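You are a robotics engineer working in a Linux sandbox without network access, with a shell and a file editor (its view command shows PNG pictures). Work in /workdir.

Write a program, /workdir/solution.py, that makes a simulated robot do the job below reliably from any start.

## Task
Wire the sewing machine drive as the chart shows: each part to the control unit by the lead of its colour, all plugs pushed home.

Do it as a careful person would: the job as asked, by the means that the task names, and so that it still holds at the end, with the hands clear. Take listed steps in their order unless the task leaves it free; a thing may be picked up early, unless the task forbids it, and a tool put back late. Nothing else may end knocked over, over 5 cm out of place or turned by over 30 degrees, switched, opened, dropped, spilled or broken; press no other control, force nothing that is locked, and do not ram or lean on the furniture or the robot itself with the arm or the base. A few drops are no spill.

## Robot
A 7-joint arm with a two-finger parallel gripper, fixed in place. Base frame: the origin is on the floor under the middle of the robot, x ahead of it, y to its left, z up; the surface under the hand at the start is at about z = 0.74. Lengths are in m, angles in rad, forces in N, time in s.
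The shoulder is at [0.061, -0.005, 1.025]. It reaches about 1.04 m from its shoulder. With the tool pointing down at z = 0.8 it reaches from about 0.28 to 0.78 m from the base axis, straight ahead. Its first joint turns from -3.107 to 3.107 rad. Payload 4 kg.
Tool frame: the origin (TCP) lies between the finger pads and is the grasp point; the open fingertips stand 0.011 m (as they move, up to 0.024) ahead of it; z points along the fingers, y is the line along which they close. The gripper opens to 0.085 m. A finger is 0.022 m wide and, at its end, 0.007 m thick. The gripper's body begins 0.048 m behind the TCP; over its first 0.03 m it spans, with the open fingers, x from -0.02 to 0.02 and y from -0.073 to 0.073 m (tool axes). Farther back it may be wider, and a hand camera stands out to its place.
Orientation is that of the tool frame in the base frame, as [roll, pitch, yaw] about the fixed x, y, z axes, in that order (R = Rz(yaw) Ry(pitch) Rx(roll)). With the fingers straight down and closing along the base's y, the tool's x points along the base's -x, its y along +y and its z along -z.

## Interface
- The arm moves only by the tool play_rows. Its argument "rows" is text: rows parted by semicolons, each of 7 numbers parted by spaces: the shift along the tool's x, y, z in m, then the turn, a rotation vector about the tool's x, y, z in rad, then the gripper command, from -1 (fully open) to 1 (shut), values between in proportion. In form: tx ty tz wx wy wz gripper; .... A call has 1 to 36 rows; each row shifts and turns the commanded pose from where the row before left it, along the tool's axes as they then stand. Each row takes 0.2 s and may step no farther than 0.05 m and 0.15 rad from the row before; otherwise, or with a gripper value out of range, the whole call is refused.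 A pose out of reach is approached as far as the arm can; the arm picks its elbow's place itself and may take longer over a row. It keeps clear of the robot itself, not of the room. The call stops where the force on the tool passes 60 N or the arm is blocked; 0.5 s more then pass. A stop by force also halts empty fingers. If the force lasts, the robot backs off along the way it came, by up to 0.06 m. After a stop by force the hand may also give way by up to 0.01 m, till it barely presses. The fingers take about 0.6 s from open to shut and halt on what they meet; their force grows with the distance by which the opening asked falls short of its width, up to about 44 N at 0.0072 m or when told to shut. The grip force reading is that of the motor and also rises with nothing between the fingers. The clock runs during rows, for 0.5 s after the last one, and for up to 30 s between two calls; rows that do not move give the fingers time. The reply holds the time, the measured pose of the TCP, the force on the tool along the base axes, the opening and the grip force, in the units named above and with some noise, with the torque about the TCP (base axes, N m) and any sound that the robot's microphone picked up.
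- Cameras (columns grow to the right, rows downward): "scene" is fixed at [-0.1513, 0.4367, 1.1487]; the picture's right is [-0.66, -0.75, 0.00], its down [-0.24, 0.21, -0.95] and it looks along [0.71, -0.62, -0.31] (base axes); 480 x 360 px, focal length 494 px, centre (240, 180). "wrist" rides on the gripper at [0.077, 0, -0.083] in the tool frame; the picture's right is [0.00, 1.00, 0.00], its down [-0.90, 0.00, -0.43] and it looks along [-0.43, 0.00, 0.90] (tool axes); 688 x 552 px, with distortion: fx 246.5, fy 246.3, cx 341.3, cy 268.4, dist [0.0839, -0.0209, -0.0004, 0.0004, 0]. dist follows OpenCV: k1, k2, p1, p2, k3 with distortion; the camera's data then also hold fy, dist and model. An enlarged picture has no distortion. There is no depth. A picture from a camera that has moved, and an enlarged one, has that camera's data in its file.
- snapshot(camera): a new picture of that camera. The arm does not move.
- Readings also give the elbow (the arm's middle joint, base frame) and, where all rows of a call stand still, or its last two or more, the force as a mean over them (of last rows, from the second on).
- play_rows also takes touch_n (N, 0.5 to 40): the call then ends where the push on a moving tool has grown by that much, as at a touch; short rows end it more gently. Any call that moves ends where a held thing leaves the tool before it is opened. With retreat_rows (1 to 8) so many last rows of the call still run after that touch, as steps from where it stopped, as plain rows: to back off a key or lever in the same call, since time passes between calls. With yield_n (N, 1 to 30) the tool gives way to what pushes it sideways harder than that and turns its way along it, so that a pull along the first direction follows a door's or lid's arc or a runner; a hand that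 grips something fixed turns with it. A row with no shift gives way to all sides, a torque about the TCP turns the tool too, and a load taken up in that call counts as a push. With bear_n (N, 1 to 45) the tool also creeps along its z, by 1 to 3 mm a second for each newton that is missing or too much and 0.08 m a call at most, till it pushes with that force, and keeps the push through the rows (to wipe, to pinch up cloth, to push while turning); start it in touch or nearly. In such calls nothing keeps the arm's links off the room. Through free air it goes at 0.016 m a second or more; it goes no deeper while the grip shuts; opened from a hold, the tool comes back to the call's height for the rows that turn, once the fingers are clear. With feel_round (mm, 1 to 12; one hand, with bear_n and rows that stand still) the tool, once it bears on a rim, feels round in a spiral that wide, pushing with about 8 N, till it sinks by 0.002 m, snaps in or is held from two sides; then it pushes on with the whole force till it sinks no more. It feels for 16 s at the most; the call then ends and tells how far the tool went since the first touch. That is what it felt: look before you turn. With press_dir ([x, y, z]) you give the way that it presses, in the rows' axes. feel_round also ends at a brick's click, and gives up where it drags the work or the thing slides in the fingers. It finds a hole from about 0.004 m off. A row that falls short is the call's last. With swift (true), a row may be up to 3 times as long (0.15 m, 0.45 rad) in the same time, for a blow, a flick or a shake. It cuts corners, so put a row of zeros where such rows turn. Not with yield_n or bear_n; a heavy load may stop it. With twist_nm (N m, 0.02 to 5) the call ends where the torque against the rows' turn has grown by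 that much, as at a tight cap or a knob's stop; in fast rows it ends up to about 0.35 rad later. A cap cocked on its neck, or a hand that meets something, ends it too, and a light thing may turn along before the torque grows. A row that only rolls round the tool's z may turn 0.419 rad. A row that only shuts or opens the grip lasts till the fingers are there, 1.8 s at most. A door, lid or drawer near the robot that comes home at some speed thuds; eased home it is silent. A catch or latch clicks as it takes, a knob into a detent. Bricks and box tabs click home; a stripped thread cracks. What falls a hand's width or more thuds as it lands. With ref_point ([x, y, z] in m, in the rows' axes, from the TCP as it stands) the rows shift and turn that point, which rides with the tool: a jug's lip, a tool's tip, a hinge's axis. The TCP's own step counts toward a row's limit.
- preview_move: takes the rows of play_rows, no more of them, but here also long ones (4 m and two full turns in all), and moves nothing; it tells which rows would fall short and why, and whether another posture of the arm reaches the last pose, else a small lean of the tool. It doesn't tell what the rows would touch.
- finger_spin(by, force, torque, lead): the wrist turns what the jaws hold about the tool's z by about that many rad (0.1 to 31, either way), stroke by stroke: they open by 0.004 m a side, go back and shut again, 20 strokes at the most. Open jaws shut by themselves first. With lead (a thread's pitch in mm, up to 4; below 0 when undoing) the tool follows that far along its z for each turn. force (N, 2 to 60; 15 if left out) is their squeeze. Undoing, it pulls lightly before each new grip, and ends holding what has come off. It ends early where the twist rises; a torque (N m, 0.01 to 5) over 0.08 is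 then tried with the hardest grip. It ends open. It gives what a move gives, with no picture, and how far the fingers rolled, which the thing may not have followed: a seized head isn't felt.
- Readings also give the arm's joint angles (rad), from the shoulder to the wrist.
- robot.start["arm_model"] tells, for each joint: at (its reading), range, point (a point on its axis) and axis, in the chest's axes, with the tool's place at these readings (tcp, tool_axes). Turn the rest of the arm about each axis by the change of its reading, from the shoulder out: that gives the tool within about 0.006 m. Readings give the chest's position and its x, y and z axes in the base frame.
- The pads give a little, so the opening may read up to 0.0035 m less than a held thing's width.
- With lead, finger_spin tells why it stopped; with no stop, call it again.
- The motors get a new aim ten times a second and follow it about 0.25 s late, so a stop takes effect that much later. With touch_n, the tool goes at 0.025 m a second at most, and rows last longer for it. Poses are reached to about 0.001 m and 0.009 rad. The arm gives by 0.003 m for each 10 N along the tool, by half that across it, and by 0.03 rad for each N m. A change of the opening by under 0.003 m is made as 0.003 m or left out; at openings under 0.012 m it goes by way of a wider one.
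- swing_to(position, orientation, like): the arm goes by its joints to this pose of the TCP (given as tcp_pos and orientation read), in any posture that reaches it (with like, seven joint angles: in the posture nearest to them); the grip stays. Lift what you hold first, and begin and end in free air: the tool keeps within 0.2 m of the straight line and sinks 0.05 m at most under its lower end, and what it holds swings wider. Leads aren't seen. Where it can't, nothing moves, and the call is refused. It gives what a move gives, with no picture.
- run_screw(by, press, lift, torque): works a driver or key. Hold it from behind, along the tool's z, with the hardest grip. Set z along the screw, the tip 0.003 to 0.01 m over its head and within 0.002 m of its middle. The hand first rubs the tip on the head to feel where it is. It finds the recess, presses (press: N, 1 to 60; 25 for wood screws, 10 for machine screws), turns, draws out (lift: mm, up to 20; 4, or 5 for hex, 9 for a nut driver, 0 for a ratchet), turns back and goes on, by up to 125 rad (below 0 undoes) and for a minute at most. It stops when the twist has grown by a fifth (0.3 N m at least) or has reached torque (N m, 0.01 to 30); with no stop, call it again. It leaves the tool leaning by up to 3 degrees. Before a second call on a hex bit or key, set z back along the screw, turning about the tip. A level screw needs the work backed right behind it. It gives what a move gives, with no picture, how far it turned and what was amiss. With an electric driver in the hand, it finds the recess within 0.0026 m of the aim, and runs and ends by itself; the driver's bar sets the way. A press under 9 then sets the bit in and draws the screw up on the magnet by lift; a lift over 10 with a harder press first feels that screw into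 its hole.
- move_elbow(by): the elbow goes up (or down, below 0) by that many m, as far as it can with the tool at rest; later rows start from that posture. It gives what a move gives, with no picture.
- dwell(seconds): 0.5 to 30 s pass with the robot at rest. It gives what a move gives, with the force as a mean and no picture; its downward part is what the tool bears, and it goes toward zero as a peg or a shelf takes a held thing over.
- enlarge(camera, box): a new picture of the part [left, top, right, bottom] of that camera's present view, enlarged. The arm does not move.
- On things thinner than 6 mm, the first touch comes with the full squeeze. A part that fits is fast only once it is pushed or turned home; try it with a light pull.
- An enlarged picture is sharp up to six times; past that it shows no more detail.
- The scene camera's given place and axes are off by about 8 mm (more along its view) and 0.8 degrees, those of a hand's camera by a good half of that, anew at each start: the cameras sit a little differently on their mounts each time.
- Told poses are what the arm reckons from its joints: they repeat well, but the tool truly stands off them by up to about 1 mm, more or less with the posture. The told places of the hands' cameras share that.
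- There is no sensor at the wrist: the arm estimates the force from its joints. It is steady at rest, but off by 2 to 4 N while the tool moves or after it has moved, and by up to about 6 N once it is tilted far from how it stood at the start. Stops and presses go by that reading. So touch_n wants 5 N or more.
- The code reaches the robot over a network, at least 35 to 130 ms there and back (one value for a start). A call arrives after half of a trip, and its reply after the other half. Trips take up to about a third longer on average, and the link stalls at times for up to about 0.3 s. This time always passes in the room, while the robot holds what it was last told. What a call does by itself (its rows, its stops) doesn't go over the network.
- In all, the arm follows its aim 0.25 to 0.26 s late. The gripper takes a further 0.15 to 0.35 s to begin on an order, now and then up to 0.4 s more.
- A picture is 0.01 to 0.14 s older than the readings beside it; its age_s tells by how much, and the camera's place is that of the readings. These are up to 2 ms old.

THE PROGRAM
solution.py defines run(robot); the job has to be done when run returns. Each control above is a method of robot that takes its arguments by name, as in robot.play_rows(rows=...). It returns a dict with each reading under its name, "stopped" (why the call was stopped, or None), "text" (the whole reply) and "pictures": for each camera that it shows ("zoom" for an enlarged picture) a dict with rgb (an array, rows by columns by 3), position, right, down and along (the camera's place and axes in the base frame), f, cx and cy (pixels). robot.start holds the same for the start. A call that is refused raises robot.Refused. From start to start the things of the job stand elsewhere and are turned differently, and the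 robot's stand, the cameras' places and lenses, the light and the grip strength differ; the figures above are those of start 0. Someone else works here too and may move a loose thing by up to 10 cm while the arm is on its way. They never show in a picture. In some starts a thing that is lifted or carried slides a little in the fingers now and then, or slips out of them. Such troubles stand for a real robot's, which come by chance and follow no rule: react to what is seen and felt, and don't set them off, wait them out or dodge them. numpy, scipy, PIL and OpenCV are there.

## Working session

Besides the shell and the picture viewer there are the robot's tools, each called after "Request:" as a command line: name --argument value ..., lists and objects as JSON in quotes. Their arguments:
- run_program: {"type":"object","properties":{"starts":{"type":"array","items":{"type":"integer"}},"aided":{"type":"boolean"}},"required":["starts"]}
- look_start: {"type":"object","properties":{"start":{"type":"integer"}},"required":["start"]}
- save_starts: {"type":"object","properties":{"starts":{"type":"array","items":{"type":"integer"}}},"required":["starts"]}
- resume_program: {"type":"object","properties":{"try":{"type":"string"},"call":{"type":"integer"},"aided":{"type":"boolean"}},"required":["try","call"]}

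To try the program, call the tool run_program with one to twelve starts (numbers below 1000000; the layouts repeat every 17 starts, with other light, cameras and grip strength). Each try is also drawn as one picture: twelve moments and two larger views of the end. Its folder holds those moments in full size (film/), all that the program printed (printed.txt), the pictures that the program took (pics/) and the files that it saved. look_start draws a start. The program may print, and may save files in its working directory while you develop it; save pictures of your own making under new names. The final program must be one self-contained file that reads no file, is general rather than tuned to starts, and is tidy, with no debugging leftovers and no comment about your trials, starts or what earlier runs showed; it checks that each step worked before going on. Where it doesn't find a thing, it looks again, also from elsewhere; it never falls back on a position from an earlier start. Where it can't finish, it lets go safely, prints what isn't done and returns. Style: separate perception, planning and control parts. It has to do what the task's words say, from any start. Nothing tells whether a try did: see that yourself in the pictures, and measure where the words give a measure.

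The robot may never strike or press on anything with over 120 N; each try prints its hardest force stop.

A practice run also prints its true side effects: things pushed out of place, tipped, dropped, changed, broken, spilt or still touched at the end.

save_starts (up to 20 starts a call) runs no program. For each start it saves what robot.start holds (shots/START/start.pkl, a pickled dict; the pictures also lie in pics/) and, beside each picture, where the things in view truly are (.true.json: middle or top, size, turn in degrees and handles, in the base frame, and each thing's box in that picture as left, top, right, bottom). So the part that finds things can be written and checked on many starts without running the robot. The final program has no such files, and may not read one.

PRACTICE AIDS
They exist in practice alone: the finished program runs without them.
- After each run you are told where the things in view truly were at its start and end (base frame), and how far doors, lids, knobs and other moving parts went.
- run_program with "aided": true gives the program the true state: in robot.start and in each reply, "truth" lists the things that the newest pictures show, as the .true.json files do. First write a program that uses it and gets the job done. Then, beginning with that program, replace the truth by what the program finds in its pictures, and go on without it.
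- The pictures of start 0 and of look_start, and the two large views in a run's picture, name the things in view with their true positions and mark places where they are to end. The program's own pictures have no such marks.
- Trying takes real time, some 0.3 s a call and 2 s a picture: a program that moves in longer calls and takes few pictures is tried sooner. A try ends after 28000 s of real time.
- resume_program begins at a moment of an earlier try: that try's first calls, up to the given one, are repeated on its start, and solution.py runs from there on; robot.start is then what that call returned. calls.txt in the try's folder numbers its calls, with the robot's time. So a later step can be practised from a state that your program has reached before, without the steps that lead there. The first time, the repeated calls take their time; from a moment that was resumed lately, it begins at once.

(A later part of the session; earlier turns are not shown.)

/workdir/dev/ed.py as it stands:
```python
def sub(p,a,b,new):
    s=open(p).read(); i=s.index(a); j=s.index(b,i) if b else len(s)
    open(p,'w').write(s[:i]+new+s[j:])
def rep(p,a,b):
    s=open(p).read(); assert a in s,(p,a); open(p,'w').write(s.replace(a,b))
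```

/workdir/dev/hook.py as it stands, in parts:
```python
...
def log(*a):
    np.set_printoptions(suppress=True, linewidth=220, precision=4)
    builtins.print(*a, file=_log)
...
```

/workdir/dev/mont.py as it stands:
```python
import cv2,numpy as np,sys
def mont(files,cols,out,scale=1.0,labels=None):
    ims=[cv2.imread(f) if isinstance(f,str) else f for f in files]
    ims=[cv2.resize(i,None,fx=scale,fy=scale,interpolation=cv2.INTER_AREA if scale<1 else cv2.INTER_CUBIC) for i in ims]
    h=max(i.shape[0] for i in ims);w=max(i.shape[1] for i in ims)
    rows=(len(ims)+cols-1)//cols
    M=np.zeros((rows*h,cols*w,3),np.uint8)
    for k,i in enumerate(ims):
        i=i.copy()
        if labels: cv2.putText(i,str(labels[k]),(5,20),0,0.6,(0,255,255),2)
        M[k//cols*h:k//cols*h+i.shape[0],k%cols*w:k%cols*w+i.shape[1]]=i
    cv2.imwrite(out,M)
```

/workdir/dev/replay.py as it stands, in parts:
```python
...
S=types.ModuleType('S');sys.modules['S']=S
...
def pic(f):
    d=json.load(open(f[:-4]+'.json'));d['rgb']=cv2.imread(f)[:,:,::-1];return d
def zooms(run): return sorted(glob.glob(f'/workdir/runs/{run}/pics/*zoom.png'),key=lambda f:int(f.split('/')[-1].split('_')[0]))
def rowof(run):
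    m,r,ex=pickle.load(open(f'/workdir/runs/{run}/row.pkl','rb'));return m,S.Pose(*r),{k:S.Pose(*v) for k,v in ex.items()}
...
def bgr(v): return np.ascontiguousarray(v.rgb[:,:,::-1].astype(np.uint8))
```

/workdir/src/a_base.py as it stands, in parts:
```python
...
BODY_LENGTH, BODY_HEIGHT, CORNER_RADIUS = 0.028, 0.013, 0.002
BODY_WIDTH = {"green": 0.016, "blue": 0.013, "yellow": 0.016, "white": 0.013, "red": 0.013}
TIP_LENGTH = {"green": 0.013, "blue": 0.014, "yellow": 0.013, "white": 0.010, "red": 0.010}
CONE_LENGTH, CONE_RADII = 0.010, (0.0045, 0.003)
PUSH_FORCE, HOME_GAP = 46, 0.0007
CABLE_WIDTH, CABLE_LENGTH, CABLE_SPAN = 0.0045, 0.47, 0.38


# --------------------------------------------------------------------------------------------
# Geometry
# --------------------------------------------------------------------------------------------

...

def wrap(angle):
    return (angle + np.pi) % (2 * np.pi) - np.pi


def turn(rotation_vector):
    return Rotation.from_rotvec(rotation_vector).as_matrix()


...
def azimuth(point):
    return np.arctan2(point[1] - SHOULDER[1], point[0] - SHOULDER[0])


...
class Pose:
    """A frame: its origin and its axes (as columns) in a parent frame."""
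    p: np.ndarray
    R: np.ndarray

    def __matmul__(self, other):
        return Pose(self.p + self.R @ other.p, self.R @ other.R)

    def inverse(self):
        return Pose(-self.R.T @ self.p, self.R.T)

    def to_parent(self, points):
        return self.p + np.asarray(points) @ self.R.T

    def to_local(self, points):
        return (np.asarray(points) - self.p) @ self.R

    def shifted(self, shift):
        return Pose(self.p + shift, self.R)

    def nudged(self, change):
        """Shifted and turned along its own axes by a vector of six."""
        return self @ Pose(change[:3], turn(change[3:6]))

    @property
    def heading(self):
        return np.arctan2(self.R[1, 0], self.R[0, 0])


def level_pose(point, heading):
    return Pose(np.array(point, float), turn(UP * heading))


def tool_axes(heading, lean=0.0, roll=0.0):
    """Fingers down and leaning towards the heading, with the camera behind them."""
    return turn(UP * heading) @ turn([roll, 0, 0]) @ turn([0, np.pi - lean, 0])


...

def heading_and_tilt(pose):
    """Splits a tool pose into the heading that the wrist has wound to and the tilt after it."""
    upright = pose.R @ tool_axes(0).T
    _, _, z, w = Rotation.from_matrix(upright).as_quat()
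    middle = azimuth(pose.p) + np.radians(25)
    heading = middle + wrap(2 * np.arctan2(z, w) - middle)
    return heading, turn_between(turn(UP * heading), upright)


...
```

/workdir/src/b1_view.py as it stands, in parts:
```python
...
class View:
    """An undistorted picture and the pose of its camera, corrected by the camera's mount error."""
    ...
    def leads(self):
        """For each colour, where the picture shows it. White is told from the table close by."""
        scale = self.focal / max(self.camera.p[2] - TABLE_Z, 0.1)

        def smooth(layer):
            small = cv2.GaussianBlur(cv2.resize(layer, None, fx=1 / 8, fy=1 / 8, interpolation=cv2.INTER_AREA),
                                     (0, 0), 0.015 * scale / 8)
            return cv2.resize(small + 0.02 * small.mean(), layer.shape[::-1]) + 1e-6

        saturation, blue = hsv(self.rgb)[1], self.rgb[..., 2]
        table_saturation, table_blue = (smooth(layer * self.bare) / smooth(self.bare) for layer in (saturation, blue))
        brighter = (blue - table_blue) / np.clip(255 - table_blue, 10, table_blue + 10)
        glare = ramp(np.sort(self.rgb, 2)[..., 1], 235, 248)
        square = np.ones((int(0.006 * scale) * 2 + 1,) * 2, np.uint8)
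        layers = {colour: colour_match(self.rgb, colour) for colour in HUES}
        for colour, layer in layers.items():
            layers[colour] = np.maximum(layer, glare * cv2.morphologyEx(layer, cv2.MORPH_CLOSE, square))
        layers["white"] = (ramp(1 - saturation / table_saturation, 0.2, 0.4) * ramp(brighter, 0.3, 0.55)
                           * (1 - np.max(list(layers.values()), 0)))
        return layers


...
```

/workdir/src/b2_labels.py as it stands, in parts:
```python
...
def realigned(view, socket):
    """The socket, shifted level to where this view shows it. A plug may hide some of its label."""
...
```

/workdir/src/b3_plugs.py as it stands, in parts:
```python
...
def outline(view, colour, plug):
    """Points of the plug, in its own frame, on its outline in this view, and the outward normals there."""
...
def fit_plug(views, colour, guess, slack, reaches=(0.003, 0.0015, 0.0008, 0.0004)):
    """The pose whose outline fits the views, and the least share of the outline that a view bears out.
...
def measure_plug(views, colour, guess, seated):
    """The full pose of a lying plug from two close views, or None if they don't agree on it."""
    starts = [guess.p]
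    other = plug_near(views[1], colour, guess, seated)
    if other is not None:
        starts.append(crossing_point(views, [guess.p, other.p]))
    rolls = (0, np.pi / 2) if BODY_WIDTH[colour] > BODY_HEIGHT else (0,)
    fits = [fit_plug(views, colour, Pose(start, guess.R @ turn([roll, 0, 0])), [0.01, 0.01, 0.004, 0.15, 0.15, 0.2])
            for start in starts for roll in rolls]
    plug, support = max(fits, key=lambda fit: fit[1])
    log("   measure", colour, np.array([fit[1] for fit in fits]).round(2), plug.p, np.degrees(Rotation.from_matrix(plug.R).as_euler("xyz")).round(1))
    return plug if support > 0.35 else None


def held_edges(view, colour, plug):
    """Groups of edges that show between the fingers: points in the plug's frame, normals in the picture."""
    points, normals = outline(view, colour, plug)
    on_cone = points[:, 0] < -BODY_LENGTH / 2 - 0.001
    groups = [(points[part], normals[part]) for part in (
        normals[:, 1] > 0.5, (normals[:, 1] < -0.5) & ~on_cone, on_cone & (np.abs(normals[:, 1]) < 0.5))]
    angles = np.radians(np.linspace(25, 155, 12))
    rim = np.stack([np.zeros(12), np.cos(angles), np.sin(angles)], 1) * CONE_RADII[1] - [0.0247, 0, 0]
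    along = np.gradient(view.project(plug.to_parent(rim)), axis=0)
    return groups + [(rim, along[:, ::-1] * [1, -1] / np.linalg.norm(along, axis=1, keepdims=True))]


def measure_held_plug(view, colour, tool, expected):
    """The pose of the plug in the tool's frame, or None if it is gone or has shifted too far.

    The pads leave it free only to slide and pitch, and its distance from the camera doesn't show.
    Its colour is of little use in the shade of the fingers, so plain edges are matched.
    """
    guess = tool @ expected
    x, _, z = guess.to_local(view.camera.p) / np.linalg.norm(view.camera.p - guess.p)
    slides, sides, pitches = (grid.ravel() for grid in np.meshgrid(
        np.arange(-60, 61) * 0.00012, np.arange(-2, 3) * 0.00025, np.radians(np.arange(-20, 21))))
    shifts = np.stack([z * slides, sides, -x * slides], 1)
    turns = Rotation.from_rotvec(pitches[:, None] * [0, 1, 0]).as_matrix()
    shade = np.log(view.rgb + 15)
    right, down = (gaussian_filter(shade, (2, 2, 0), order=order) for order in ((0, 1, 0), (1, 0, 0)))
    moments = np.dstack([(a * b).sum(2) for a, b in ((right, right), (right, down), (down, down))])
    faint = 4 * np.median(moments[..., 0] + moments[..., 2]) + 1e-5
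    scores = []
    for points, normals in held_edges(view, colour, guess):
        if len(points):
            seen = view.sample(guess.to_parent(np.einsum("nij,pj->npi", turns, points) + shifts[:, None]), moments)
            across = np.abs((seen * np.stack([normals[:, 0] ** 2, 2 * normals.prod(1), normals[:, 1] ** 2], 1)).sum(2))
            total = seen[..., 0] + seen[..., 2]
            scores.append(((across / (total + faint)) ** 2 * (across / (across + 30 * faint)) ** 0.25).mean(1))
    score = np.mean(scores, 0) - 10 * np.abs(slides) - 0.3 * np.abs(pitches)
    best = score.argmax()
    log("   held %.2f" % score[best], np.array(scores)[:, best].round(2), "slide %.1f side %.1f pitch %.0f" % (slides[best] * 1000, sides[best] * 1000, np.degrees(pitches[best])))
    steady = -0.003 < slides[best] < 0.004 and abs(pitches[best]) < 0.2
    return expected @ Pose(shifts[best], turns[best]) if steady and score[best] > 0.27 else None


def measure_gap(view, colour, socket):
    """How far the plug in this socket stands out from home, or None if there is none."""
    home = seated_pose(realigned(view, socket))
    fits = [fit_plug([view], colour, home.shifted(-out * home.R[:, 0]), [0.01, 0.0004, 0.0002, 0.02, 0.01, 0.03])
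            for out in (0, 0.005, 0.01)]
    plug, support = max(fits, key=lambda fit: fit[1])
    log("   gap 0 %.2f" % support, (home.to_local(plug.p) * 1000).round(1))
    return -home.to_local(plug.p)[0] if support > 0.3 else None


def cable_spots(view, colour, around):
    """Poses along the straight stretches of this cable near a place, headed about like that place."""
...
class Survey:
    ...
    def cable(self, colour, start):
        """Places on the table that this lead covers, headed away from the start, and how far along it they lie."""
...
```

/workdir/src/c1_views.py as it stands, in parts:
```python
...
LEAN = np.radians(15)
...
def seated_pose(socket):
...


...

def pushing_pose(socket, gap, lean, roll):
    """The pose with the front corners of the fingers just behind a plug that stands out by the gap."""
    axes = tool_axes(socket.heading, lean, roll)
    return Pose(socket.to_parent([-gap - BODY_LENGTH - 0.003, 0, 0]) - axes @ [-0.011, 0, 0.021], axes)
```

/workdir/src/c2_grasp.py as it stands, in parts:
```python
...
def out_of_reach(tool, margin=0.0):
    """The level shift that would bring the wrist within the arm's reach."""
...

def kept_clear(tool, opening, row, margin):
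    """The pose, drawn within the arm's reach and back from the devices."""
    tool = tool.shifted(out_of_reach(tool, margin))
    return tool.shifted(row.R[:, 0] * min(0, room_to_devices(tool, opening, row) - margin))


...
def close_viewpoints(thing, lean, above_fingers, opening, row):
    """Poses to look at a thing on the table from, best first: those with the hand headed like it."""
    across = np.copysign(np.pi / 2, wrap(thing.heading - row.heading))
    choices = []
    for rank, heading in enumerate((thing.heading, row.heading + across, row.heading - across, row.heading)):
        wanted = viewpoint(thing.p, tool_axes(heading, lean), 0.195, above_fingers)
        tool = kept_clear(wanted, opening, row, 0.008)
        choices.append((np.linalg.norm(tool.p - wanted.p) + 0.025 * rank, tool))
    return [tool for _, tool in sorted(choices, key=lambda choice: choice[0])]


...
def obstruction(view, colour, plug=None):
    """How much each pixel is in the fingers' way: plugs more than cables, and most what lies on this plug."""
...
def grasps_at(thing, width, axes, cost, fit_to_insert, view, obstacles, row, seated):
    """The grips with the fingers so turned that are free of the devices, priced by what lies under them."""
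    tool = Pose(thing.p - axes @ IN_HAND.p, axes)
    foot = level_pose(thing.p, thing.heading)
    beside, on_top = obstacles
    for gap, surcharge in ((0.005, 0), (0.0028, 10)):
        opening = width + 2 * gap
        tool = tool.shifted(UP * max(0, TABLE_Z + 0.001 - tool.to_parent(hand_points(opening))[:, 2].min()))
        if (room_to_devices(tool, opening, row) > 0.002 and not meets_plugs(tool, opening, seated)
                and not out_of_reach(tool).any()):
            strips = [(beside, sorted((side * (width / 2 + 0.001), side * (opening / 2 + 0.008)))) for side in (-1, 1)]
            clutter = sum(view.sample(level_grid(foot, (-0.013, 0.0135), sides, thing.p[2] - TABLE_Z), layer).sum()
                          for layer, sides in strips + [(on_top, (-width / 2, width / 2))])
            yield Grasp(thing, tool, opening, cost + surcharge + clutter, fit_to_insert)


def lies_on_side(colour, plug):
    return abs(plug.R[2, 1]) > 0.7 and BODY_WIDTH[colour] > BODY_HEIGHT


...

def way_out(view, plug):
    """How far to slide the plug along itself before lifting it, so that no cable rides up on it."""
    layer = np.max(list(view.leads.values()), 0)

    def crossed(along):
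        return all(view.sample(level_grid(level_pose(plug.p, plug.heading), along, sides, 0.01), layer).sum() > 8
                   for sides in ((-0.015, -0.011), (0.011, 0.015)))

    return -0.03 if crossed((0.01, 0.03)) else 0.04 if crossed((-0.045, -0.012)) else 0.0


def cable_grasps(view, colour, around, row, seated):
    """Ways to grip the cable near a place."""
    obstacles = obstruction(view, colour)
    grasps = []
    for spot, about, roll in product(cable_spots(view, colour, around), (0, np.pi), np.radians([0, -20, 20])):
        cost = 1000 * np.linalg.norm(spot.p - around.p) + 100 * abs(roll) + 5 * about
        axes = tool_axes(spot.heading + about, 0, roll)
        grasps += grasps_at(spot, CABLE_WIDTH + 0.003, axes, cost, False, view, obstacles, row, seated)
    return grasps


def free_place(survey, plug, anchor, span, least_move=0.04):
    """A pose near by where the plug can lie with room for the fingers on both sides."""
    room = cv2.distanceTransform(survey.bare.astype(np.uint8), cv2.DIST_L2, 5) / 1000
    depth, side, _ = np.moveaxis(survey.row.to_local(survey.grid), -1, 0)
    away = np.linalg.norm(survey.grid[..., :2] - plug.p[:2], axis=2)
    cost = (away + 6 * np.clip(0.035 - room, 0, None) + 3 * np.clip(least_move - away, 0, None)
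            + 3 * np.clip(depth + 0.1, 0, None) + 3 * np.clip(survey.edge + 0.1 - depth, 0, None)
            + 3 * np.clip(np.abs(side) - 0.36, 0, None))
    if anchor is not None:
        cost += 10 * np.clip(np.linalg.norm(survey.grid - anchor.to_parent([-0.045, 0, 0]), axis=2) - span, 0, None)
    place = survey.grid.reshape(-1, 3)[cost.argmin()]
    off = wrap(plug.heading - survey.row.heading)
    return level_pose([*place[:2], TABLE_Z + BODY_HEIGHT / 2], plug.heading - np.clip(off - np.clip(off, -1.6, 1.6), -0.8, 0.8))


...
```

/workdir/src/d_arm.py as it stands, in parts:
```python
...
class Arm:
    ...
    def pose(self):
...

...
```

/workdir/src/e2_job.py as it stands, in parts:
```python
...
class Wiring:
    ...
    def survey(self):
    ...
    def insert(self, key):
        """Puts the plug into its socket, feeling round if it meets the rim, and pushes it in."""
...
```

View /workdir/dev/m1.png

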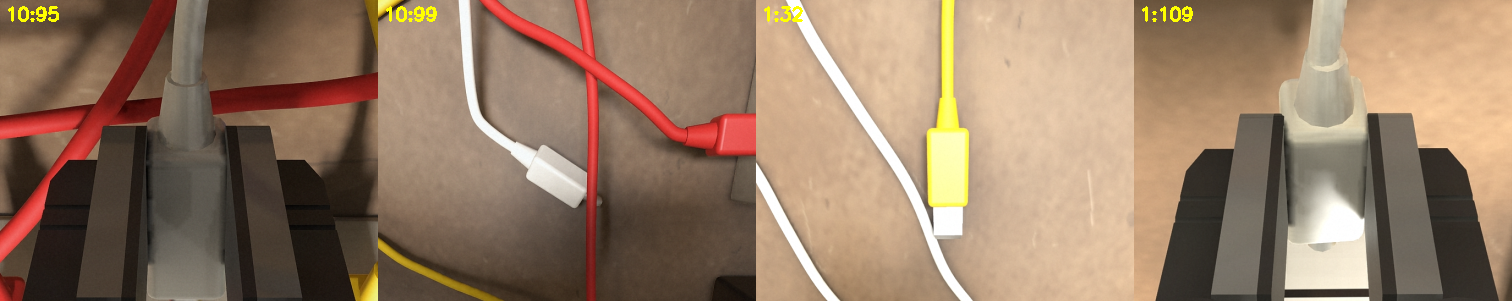

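```bash
cd /workdir && cat dev/replay.py; cat dev/t16.py; cat > dev/t17.py <<'E'
from replay import *
run='023_start1';Z=zooms(run);m,row,so=rowof(run)
v=S.View(pic(Z[32]),m)
print(v.rgb.shape); 
for y in (200,260,300,340): print(y, v.rgb[y,320:380:8].astype(int).tolist())
ims=[bgr(v)]+[cv2.cvtColor((x*255).astype(np.uint8),cv2.COLOR_GRAY2BGR) for x in (v.leads['yellow'],v.leads['white'],v.bare)]
mont(ims,4,'dev/m1.png',0.55,list('abcd'))
E
cd /workdir && python dev/t17.py
```

```text
import sys,glob,json,pickle,cv2,numpy as np,types
sys.path.insert(0,'/workdir/dev')
from mont import mont
np.set_printoptions(suppress=True,linewidth=220,precision=4)
S=types.ModuleType('S');sys.modules['S']=S
exec(compile(''.join(open(f).read() for f in sorted(glob.glob('/workdir/src/[a-z]*.py'))),'S','exec'),S.__dict__)
def pic(f):
    d=json.load(open(f[:-4]+'.json'));d['rgb']=cv2.imread(f)[:,:,::-1];return d
def zooms(run): return sorted(glob.glob(f'/workdir/runs/{run}/pics/*zoom.png'),key=lambda f:int(f.split('/')[-1].split('_')[0]))
def rowof(run):
    m,r,ex=pickle.load(open(f'/workdir/runs/{run}/row.pkl','rb'));return m,S.Pose(*r),{k:S.Pose(*v) for k,v in ex.items()}
def truth(st):
    T={}
    for c in('wrist','scene'):
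        for t in json.load(open(f'/workdir/shots/{st}/pics/000_{c}.true.json'))['things']:
            if 'plug' in t['name']: T[(t['name'].split()[0],tuple(t['centre']))]=t['yaw']+90
    return T
def draw(im,v,colour,plug,col=(255,255,0)):
    pts,_=S.outline(v,colour,plug)
    for p in v.project(plug.to_parent(pts)): cv2.circle(im,tuple(np.round(p).astype(int)),1,col,-1)
def bgr(v): return np.ascontiguousarray(v.rgb[:,:,::-1].astype(np.uint8))
from replay import *
S.log=print
run='023_start1';Z=zooms(run);m,row,so=rowof(run)
v=S.View(pic(Z[32]),m)
c=v.on_plane(np.array([345.,300.]),S.UP*0.7465,S.UP)
g=S.level_grid(S.level_pose(c,0),(-.035,.035),(-.035,.035))
print([(round(l,2),p.p,np.degrees(p.heading)) for l,p in S.spot_plugs(v,'yellow',g)])
print(v.rgb[300,345],v.rgb[300,100])
cv2.imwrite('dev/m1.png',np.hstack([bgr(v)[100:450,200:500]]+[np.dstack([v.leads[k][100:450,200:500]*255]*3).astype(np.uint8) for k in('yellow','white')]))
(548, 688, 3)
200 [[196, 167, 144], [149, 126, 107], [252, 251, 50], [255, 255, 105], [255, 255, 113], [255, 255, 63], [190, 162, 139], [193, 165, 141]]
260 [[255, 255, 178], [254, 255, 182], [254, 255, 185], [252, 251, 183], [255, 255, 187], [254, 254, 188], [255, 255, 189], [254, 254, 194]]
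300 [[255, 255, 163], [255, 253, 175], [255, 253, 174], [255, 254, 177], [255, 255, 177], [255, 255, 178], [255, 254, 178], [252, 254, 181]]
340 [[255, 255, 144], [253, 252, 164], [255, 255, 168], [252, 254, 165], [254, 255, 165], [255, 255, 169], [254, 255, 165], [255, 255, 171]]
```

View /workdir/dev/m1.png

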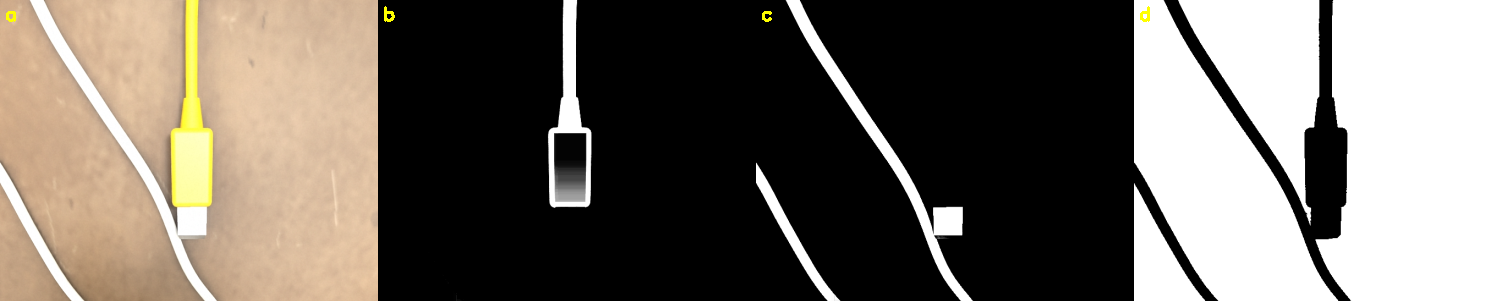

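```bash
cd /workdir && cp -r src /tmp/src_023 && cat > /tmp/e1.py <<'E'
import sys; sys.path.insert(0,'/workdir/dev')
from ed import *
A,B1,B3,C1,C2,D,E1,E2=['/workdir/src/'+n+'.py' for n in 'a_base b1_view b3_plugs c1_views c2_grasp d_arm e1_sockets e2_job'.split()]
rep(B1,'int(0.006 * scale) * 2 + 1','int(0.008 * scale) * 2 + 1')
rep(A,'PUSH_FORCE, HOME_GAP = 46, 0.0007\n','HOME_GAP = 0.0007\n')
rep(A,'TIP_LENGTH = {','FLAT_TIPPED = ("green", "yellow")\nTIP_LENGTH = {')
rep(A,'''def level_pose(point, heading):''','''    @property
    def roll(self):
        return np.arctan2(self.R[2, 1], self.R[2, 2])

    def rolled(self, angle):
        return Pose(self.p, self.R @ turn([angle, 0, 0]))


def level_pose(point, heading):''')
rep(A,'''        return np.arctan2(self.R[1, 0], self.R[0, 0])


    @property''','''        return np.arctan2(self.R[1, 0], self.R[0, 0])

    @property''')
rep(A,'''def wrap(angle):
    return (angle + np.pi) % (2 * np.pi) - np.pi''','''def wrap(angle, period=2 * np.pi):
    return (angle + period / 2) % period - period / 2''')
rep(A,'''def heading_and_tilt(pose):''','''def winding(heading, point):
    """How far the wrist is from the middle of its range when the tool has this heading at this point."""
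    return wrap(heading - azimuth(point) - np.radians(25))


def heading_and_tilt(pose):''')
rep(A,'''    middle = azimuth(pose.p) + np.radians(25)
    heading = middle + wrap(2 * np.arctan2(z, w) - middle)
''','''    heading = azimuth(pose.p) + np.radians(25) + winding(2 * np.arctan2(z, w), pose.p)
''')
# perception: rolled plugs
rep(B3,'''    rolls = (0, np.pi / 2) if BODY_WIDTH[colour] > BODY_HEIGHT else (0,)
    fits = [fit_plug(views, colour, Pose(start, guess.R @ turn([roll, 0, 0])), [0.01, 0.01, 0.004, 0.15, 0.15, 0.2])
            for start in starts for roll in rolls]
    plug, support = max(fits, key=lambda fit: fit[1])
''','''    fits = []
    for roll in np.radians([0, 90, 45, -45] if colour in FLAT_TIPPED else [0, 45]):
        if all(support < 0.8 for _, support in fits):
            fits += [fit_plug(views, colour, Pose(start, guess.R).rolled(roll), [0.01, 0.01, 0.004, 0.2, 0.15, 0.2])
                     for start in starts]
    plug, support = max(fits, key=lambda fit: fit[1])
''')
rep(B3,'''def measure_gap(view, colour, socket):
    """How far the plug in this socket stands out from home, or None if there is none."""
    home = seated_pose(realigned(view, socket))
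    fits = [fit_plug([view], colour, home.shifted(-out * home.R[:, 0]), [0.01, 0.0004, 0.0002, 0.02, 0.01, 0.03])
            for out in (0, 0.005, 0.01)]
''','''def measure_gap(view, colour, socket, roll):
    """How far the plug in this socket stands out from home, or None if there is none."""
    home = seated_pose(realigned(view, socket)).rolled(roll)
    slack = [0.01, 0.0004, 0.0002, 0.02 + 0.3 * abs(roll), 0.01, 0.03]
    fits = [fit_plug([view], colour, home.shifted(-out * home.R[:, 0]), slack) for out in (0, 0.005, 0.01)]
''')
E
python /tmp/e1.py; sed -n 84,112p src/a_base.py; python dev/t17.py >/dev/null; grep -h "^   measure" runs/02[0-3]*/log.txt | awk '{print $2}' | sort | uniq -c; grep -h "^   measure" runs/02[0-3]*/log.txt | python -c "
import sys,re
import numpy as np
R=[]
for l in sys.stdin:
    g=re.findall(r'\[(.*?)\]',l); s=max(map(float,g[0].split())); e=list(map(float,g[2].split())); R.append((l.split()[1],s,*e[:2]))
s=np.array([r[1] for r in R]); print(np.percentile(s,[5,25,50,75]))
print([(r[0][0],r[1],r[2],r[3]) for r in R if abs(r[2])>8 or abs(r[3])>8])
"
```

```text
        return (np.asarray(points) - self.p) @ self.R

    def shifted(self, shift):
        return Pose(self.p + shift, self.R)

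    def nudged(self, change):
        """Shifted and turned along its own axes by a vector of six."""
        return self @ Pose(change[:3], turn(change[3:6]))

    @property
    def heading(self):
        return np.arctan2(self.R[1, 0], self.R[0, 0])

    @property
    def roll(self):
        return np.arctan2(self.R[2, 1], self.R[2, 2])

    def rolled(self, angle):
        return Pose(self.p, self.R @ turn([angle, 0, 0]))


def level_pose(point, heading):
    return Pose(np.array(point, float), turn(UP * heading))


def tool_axes(heading, lean=0.0, roll=0.0):
    """Fingers down and leaning towards the heading, with the camera behind them."""
    return turn(UP * heading) @ turn([roll, 0, 0]) @ turn([0, np.pi - lean, 0])

     21 blue
     31 green
     30 red
     46 white
     21 yellow
[0.584 0.8   0.94  0.95 ]
[('g', 0.95, 90.0, 0.2), ('w', 0.29, -16.2, 5.9), ('w', 0.44, -4.3, 23.3), ('y', 0.95, 20.0, -0.7), ('y', 0.9, 19.3, 0.5), ('g', 0.96, -20.1, 1.4), ('w', 0.81, -0.0, 11.2), ('g', 0.95, 0.1, 8.1), ('g', 0.95, 0.6, 19.3), ('w', 0.86, 35.9, 0.4), ('w', 0.89, 35.3, 0.3), ('w', 0.64, -29.8, -2.8), ('w', 0.63, -27.4, -3.8), ('w', 0.63, -26.9, -3.9), ('w', 0.65, -27.7, -3.4), ('w', 0.67, -27.4, -2.9), ('w', 0.58, -24.8, -6.9), ('w', 0.59, -24.0, -3.2), ('w', 0.6, -25.1, -4.1), ('w', 0.56, -23.8, -3.4), ('w', 0.59, -24.6, -3.7), ('w', 0.63, -24.2, -1.7), ('w', 0.89, -23.7, 10.7), ('r', 0.89, -0.2, 23.5), ('r', 0.89, -0.0, 23.6), ('r', 0.74, 0.2, 18.5), ('r', 0.77, -28.0, 13.0), ('r', 0.77, -22.6, -1.3), ('r', 0.59, 11.9, -6.2), ('r', 0.77, -13.0, -0.4), ('r', 0.95, -19.7, -0.1), ('g', 0.95, 55.0, -0.7), ('g', 0.63, -13.0, 6.9), ('g', 0.52, 15.1, 1.1), ('r', 0.95, 24.1, -0.5), ('g', 0.95, 89.8, 0.6)]
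```

```bash
cd /workdir && cat > /tmp/e2.py <<'E'
import sys; sys.path.insert(0,'/workdir/dev')
from ed import *
A,B1,B3,C1,C2,D,E1,E2=['/workdir/src/'+n+'.py' for n in 'a_base b1_view b3_plugs c1_views c2_grasp d_arm e1_sockets e2_job'.split()]
rep(B3,'support < 0.8 for','support < 0.85 for')
sub(B3,'def measure_gap','    plug, support = max(fits, key=lambda fit: fit[1])\n    log("   gap','''def measure_gap(view, colour, socket):
    """How far the plug in this socket stands out from home, or None if there is none."""
    home = seated_pose(realigned(view, socket))
    rolls, play = ([0], 0.02) if colour in FLAT_TIPPED else (np.radians([0, -30, 30]), 0.15)
    slack = [0.01, 0.0004, 0.0002, play, 0.01, 0.03]
    fits = [fit_plug([view], colour, home.rolled(roll).shifted(-out * home.R[:, 0]), slack)
            for out in (0, 0.005, 0.01) for roll in rolls]
''')
rep(B3,'log("   gap 0 %.2f" % support, (home.to_local(plug.p) * 1000).round(1))','log("   gap 0 %.2f" % support, (home.to_local(plug.p) * 1000).round(1), "roll %.0f" % np.degrees(plug.roll))')
rep(B3,'''def held_edges(view, colour, plug):
    """Groups of edges that show between the fingers: points in the plug's frame, normals in the picture."""
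    points, normals = outline(view, colour, plug)
''','''def held_edges(view, colour, plug, roll):
    """Groups of edges that show between the fingers: points in the plug's frame, normals in the picture."""
    points, normals = outline(view, colour, plug.rolled(roll))
    points = points @ turn([roll, 0, 0]).T
''')
rep(B3,'def measure_held_plug(view, colour, tool, expected):','def measure_held_plug(view, colour, tool, expected, roll):')
rep(B3,'held_edges(view, colour, guess):','held_edges(view, colour, guess, roll):')

# planning
rep(C1,'''def pushing_pose(''','''def inserting_pose(colour, socket, held):
    """The tool pose that has the held plug home. A round tip lets the hand roll to reach a far socket."""
    rolls = [0] if colour in FLAT_TIPPED else np.radians([0, 6, -6, 12, -12, 18, -18])
    tools = [seated_pose(socket).rolled(roll) @ held.inverse() for roll in rolls]
    return min(tools, key=lambda tool: np.linalg.norm(out_of_reach(tool, 0.03)))


def pushing_pose(''')
rep(C1,'''def kept_clear(''','''def overwound(tool):
    """Whether the wrist is so near the end of its range that the next move might have to turn it right round."""
    return abs(winding(heading_and_tilt(tool)[0], tool.p)) > np.radians(165)


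def kept_clear(''')
rep(C1,'choices.append((np.linalg.norm(tool.p - wanted.p) + 0.025 * rank, tool))','choices.append((np.linalg.norm(tool.p - wanted.p) + 0.025 * rank + overwound(tool), tool))')
rep(C2,'and not out_of_reach(tool).any()):','and not out_of_reach(tool).any() and not overwound(tool)):')
sub(C2,'def lies_on_side','def way_out','''def own_roll(colour, plug):
    """How far the plug is rolled from the nearest attitude in which its socket takes it upright."""
    return wrap(plug.roll, np.pi if colour in FLAT_TIPPED else np.pi / 2)


def width_across(colour, roll):
    return BODY_WIDTH[colour] * abs(np.cos(roll)) + BODY_HEIGHT * abs(np.sin(roll))


def plug_grasps(view, colour, plug, row, seated):
    """Ways to grip the plug. Only some of them let the hand put it into a socket."""
    pitch = np.clip(-np.arcsin(plug.R[2, 0]), -0.25, 0.25)
    obstacles = obstruction(view, colour, plug)
    grasps = []
    for about, lean, roll in product((0, np.pi), (LEAN, 0), np.radians([0, -11, 11, -22, 22])):
        axes = tool_axes(plug.heading + about, lean - pitch * np.cos(about), roll * np.cos(about))
        askew = own_roll(colour, plug.rolled(-roll))
        for shift in np.array([0, -3, -6, -9, -13, -17, 5, 10, 15]) / 1000:
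            direct = (about == 0 and lean == LEAN and -0.0095 < shift <= 0 and abs(roll) < 0.25
                      and (abs(askew) < 0.5 or colour not in FLAT_TIPPED))
            cost = 1500 * abs(shift) + 100 * abs(roll) + (0 if direct else 110 + 5 * about)
            spot = plug.shifted(shift * plug.R[:, 0])
            width = width_across(colour, askew)
            grasps += grasps_at(spot, width, axes, cost, direct, view, obstacles, row, seated)
    return grasps


def roll_in_fingers(colour, askew, width):
    """The plug's roll against the pads, which may or may not have squared it. None if the width fits neither."""
    rolls = (0, askew) if abs(askew) > 0.3 else (0,)
    return next((roll for roll in rolls if -0.002 < width - width_across(colour, roll) < 0.0012), None)


def righting_roll(colour, plug, row):
    """How to tip the hand so that a flat plug comes to lie flat. From its side it is tipped away from the devices."""
    roll = own_roll(colour, plug)
    if colour not in FLAT_TIPPED or abs(roll) < 0.3:
        return 0.0
    return -0.9 * np.sign(plug.R[:, 0] @ row.R[:, 1]) if abs(roll) > 1.3 else np.clip(-roll, -0.9, 0.9)


''')
sub(C2,'def cable_grasps','def free_place','''def cable_hold(survey, colour, start, along):
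    """A place on the cable, clear of the devices, about so far from the start (below 0: from its far end)."""
    spots = [(spot, length) for spot, length in survey.cable(colour, start)
             if survey.edge + 0.03 < survey.row.to_local(spot.p)[0] < -0.05]
    if not spots:
        raise Setback("the lead isn't in sight")
    if along < 0:
        along += max(length for _, length in spots)
    return min(spots, key=lambda item: abs(item[1] - along))


def cable_grasps(view, colour, around, row, seated):
    """Ways to grip the cable near a place."""
    obstacles = obstruction(view, colour)
    grasps = []
    for spot, about in product(cable_spots(view, colour, around), (0, np.pi)):
        cost = 1000 * np.linalg.norm(spot.p - around.p) + 5 * about
        axes = tool_axes(spot.heading + about)
        grasps += grasps_at(spot, CABLE_WIDTH + 0.003, axes, cost, False, view, obstacles, row, seated)
    return grasps


''')
rep(A,'''CABLE_WIDTH, CABLE_LENGTH, CABLE_SPAN = 0.0045, 0.47, 0.38
''','''CABLE_WIDTH, CABLE_LENGTH, CABLE_SPAN = 0.0045, 0.47, 0.38


class Setback(Exception):
    """A step didn't work out. The hand lets go and the table is looked at anew."""
''')
E
python /tmp/e2.py; cat dev/t12.py
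```

```text
from replay import *
import re
from scipy.optimize import least_squares
S.log=lambda *a:None
def gaps(run):
    last=None;out=[];pend=[]
    for l in open(f'runs/{run}/log.txt'):
        m=re.search(r'\[pic (\d+)',l)
        if m: last=int(m.group(1))
        if l.startswith('   gap 0 '): pend.append(last)
        m=re.search(r"(RESULT|INSPECT) \('(\w+)', '(\w+)'",l)
        if m:
            out+=[(i,(m.group(2),m.group(3))) for i in pend];pend=[]
    return out
def refit(v,socket):
    for _ in range(2):
        e=S.label_edges(v,socket)
        f=least_squares(lambda x:S.edge_errors(v,socket.shifted(socket.R@[x[0],x[1],0]),e),[0,0],loss='cauchy',f_scale=0.1,x_scale='jac')
        socket=socket.shifted(socket.R@[*f.x,0])
    return socket,len(e[0])
if __name__=='__main__':
  for run in sys.argv[1:]:
    Z=zooms(run);m,row,so=rowof(run);res={}
    for i,key in gaps(run):
        v=S.View(pic(Z[i]),m);s2,n=refit(v,so[key]);d=so[key].to_local(s2.p)*1000
        fits=[S.fit_plug([v],key[0],S.seated_pose(s2).shifted(-o*s2.R[:,0]),[0.01,0.0004,0.0002,0.02,0.01,0.03]) for o in (0,0.005,0.01)]
        p,sup=max(fits,key=lambda f:f[1])
        res.setdefault(key,[]).append('[%d] lab %.1f gap %.1f (%.2f)'%(i,d[0],-S.seated_pose(s2).to_local(p.p)[0]*1000,sup))
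    print(run)
    for k,v in res.items(): print('  ',*k,*v)Traceback (most recent call last):
  File "/tmp/e2.py", line 34, in <module>
    rep(C1,'''def kept_clear(''','''def overwound(tool):
    ~~~^^^^^^^^^^^^^^^^^^^^^^^^^^^^^^^^^^^^^^^^^^^^^^^^^
        """Whether the wrist is so near the end of its range that the next move might have to turn it right round."""
        ^^^^^^^^^^^^^^^^^^^^^^^^^^^^^^^^^^^^^^^^^^^^^^^^^^^^^^^^^^^^^^^^^^^^^^^^^^^^^^^^^^^^^^^^^^^^^^^^^^^^^^^^^^^^^
    ...<2 lines>...
    
    
    def kept_clear(''')
    ^^^^^^^^^^^^^^^^^^^
  File "/workdir/dev/ed.py", line 5, in rep
    s=open(p).read(); assert a in s,(p,a); open(p,'w').write(s.replace(a,b))
                             ^^^^^^
AssertionError: ('/workdir/src/c1_views.py', 'def kept_clear(')
```

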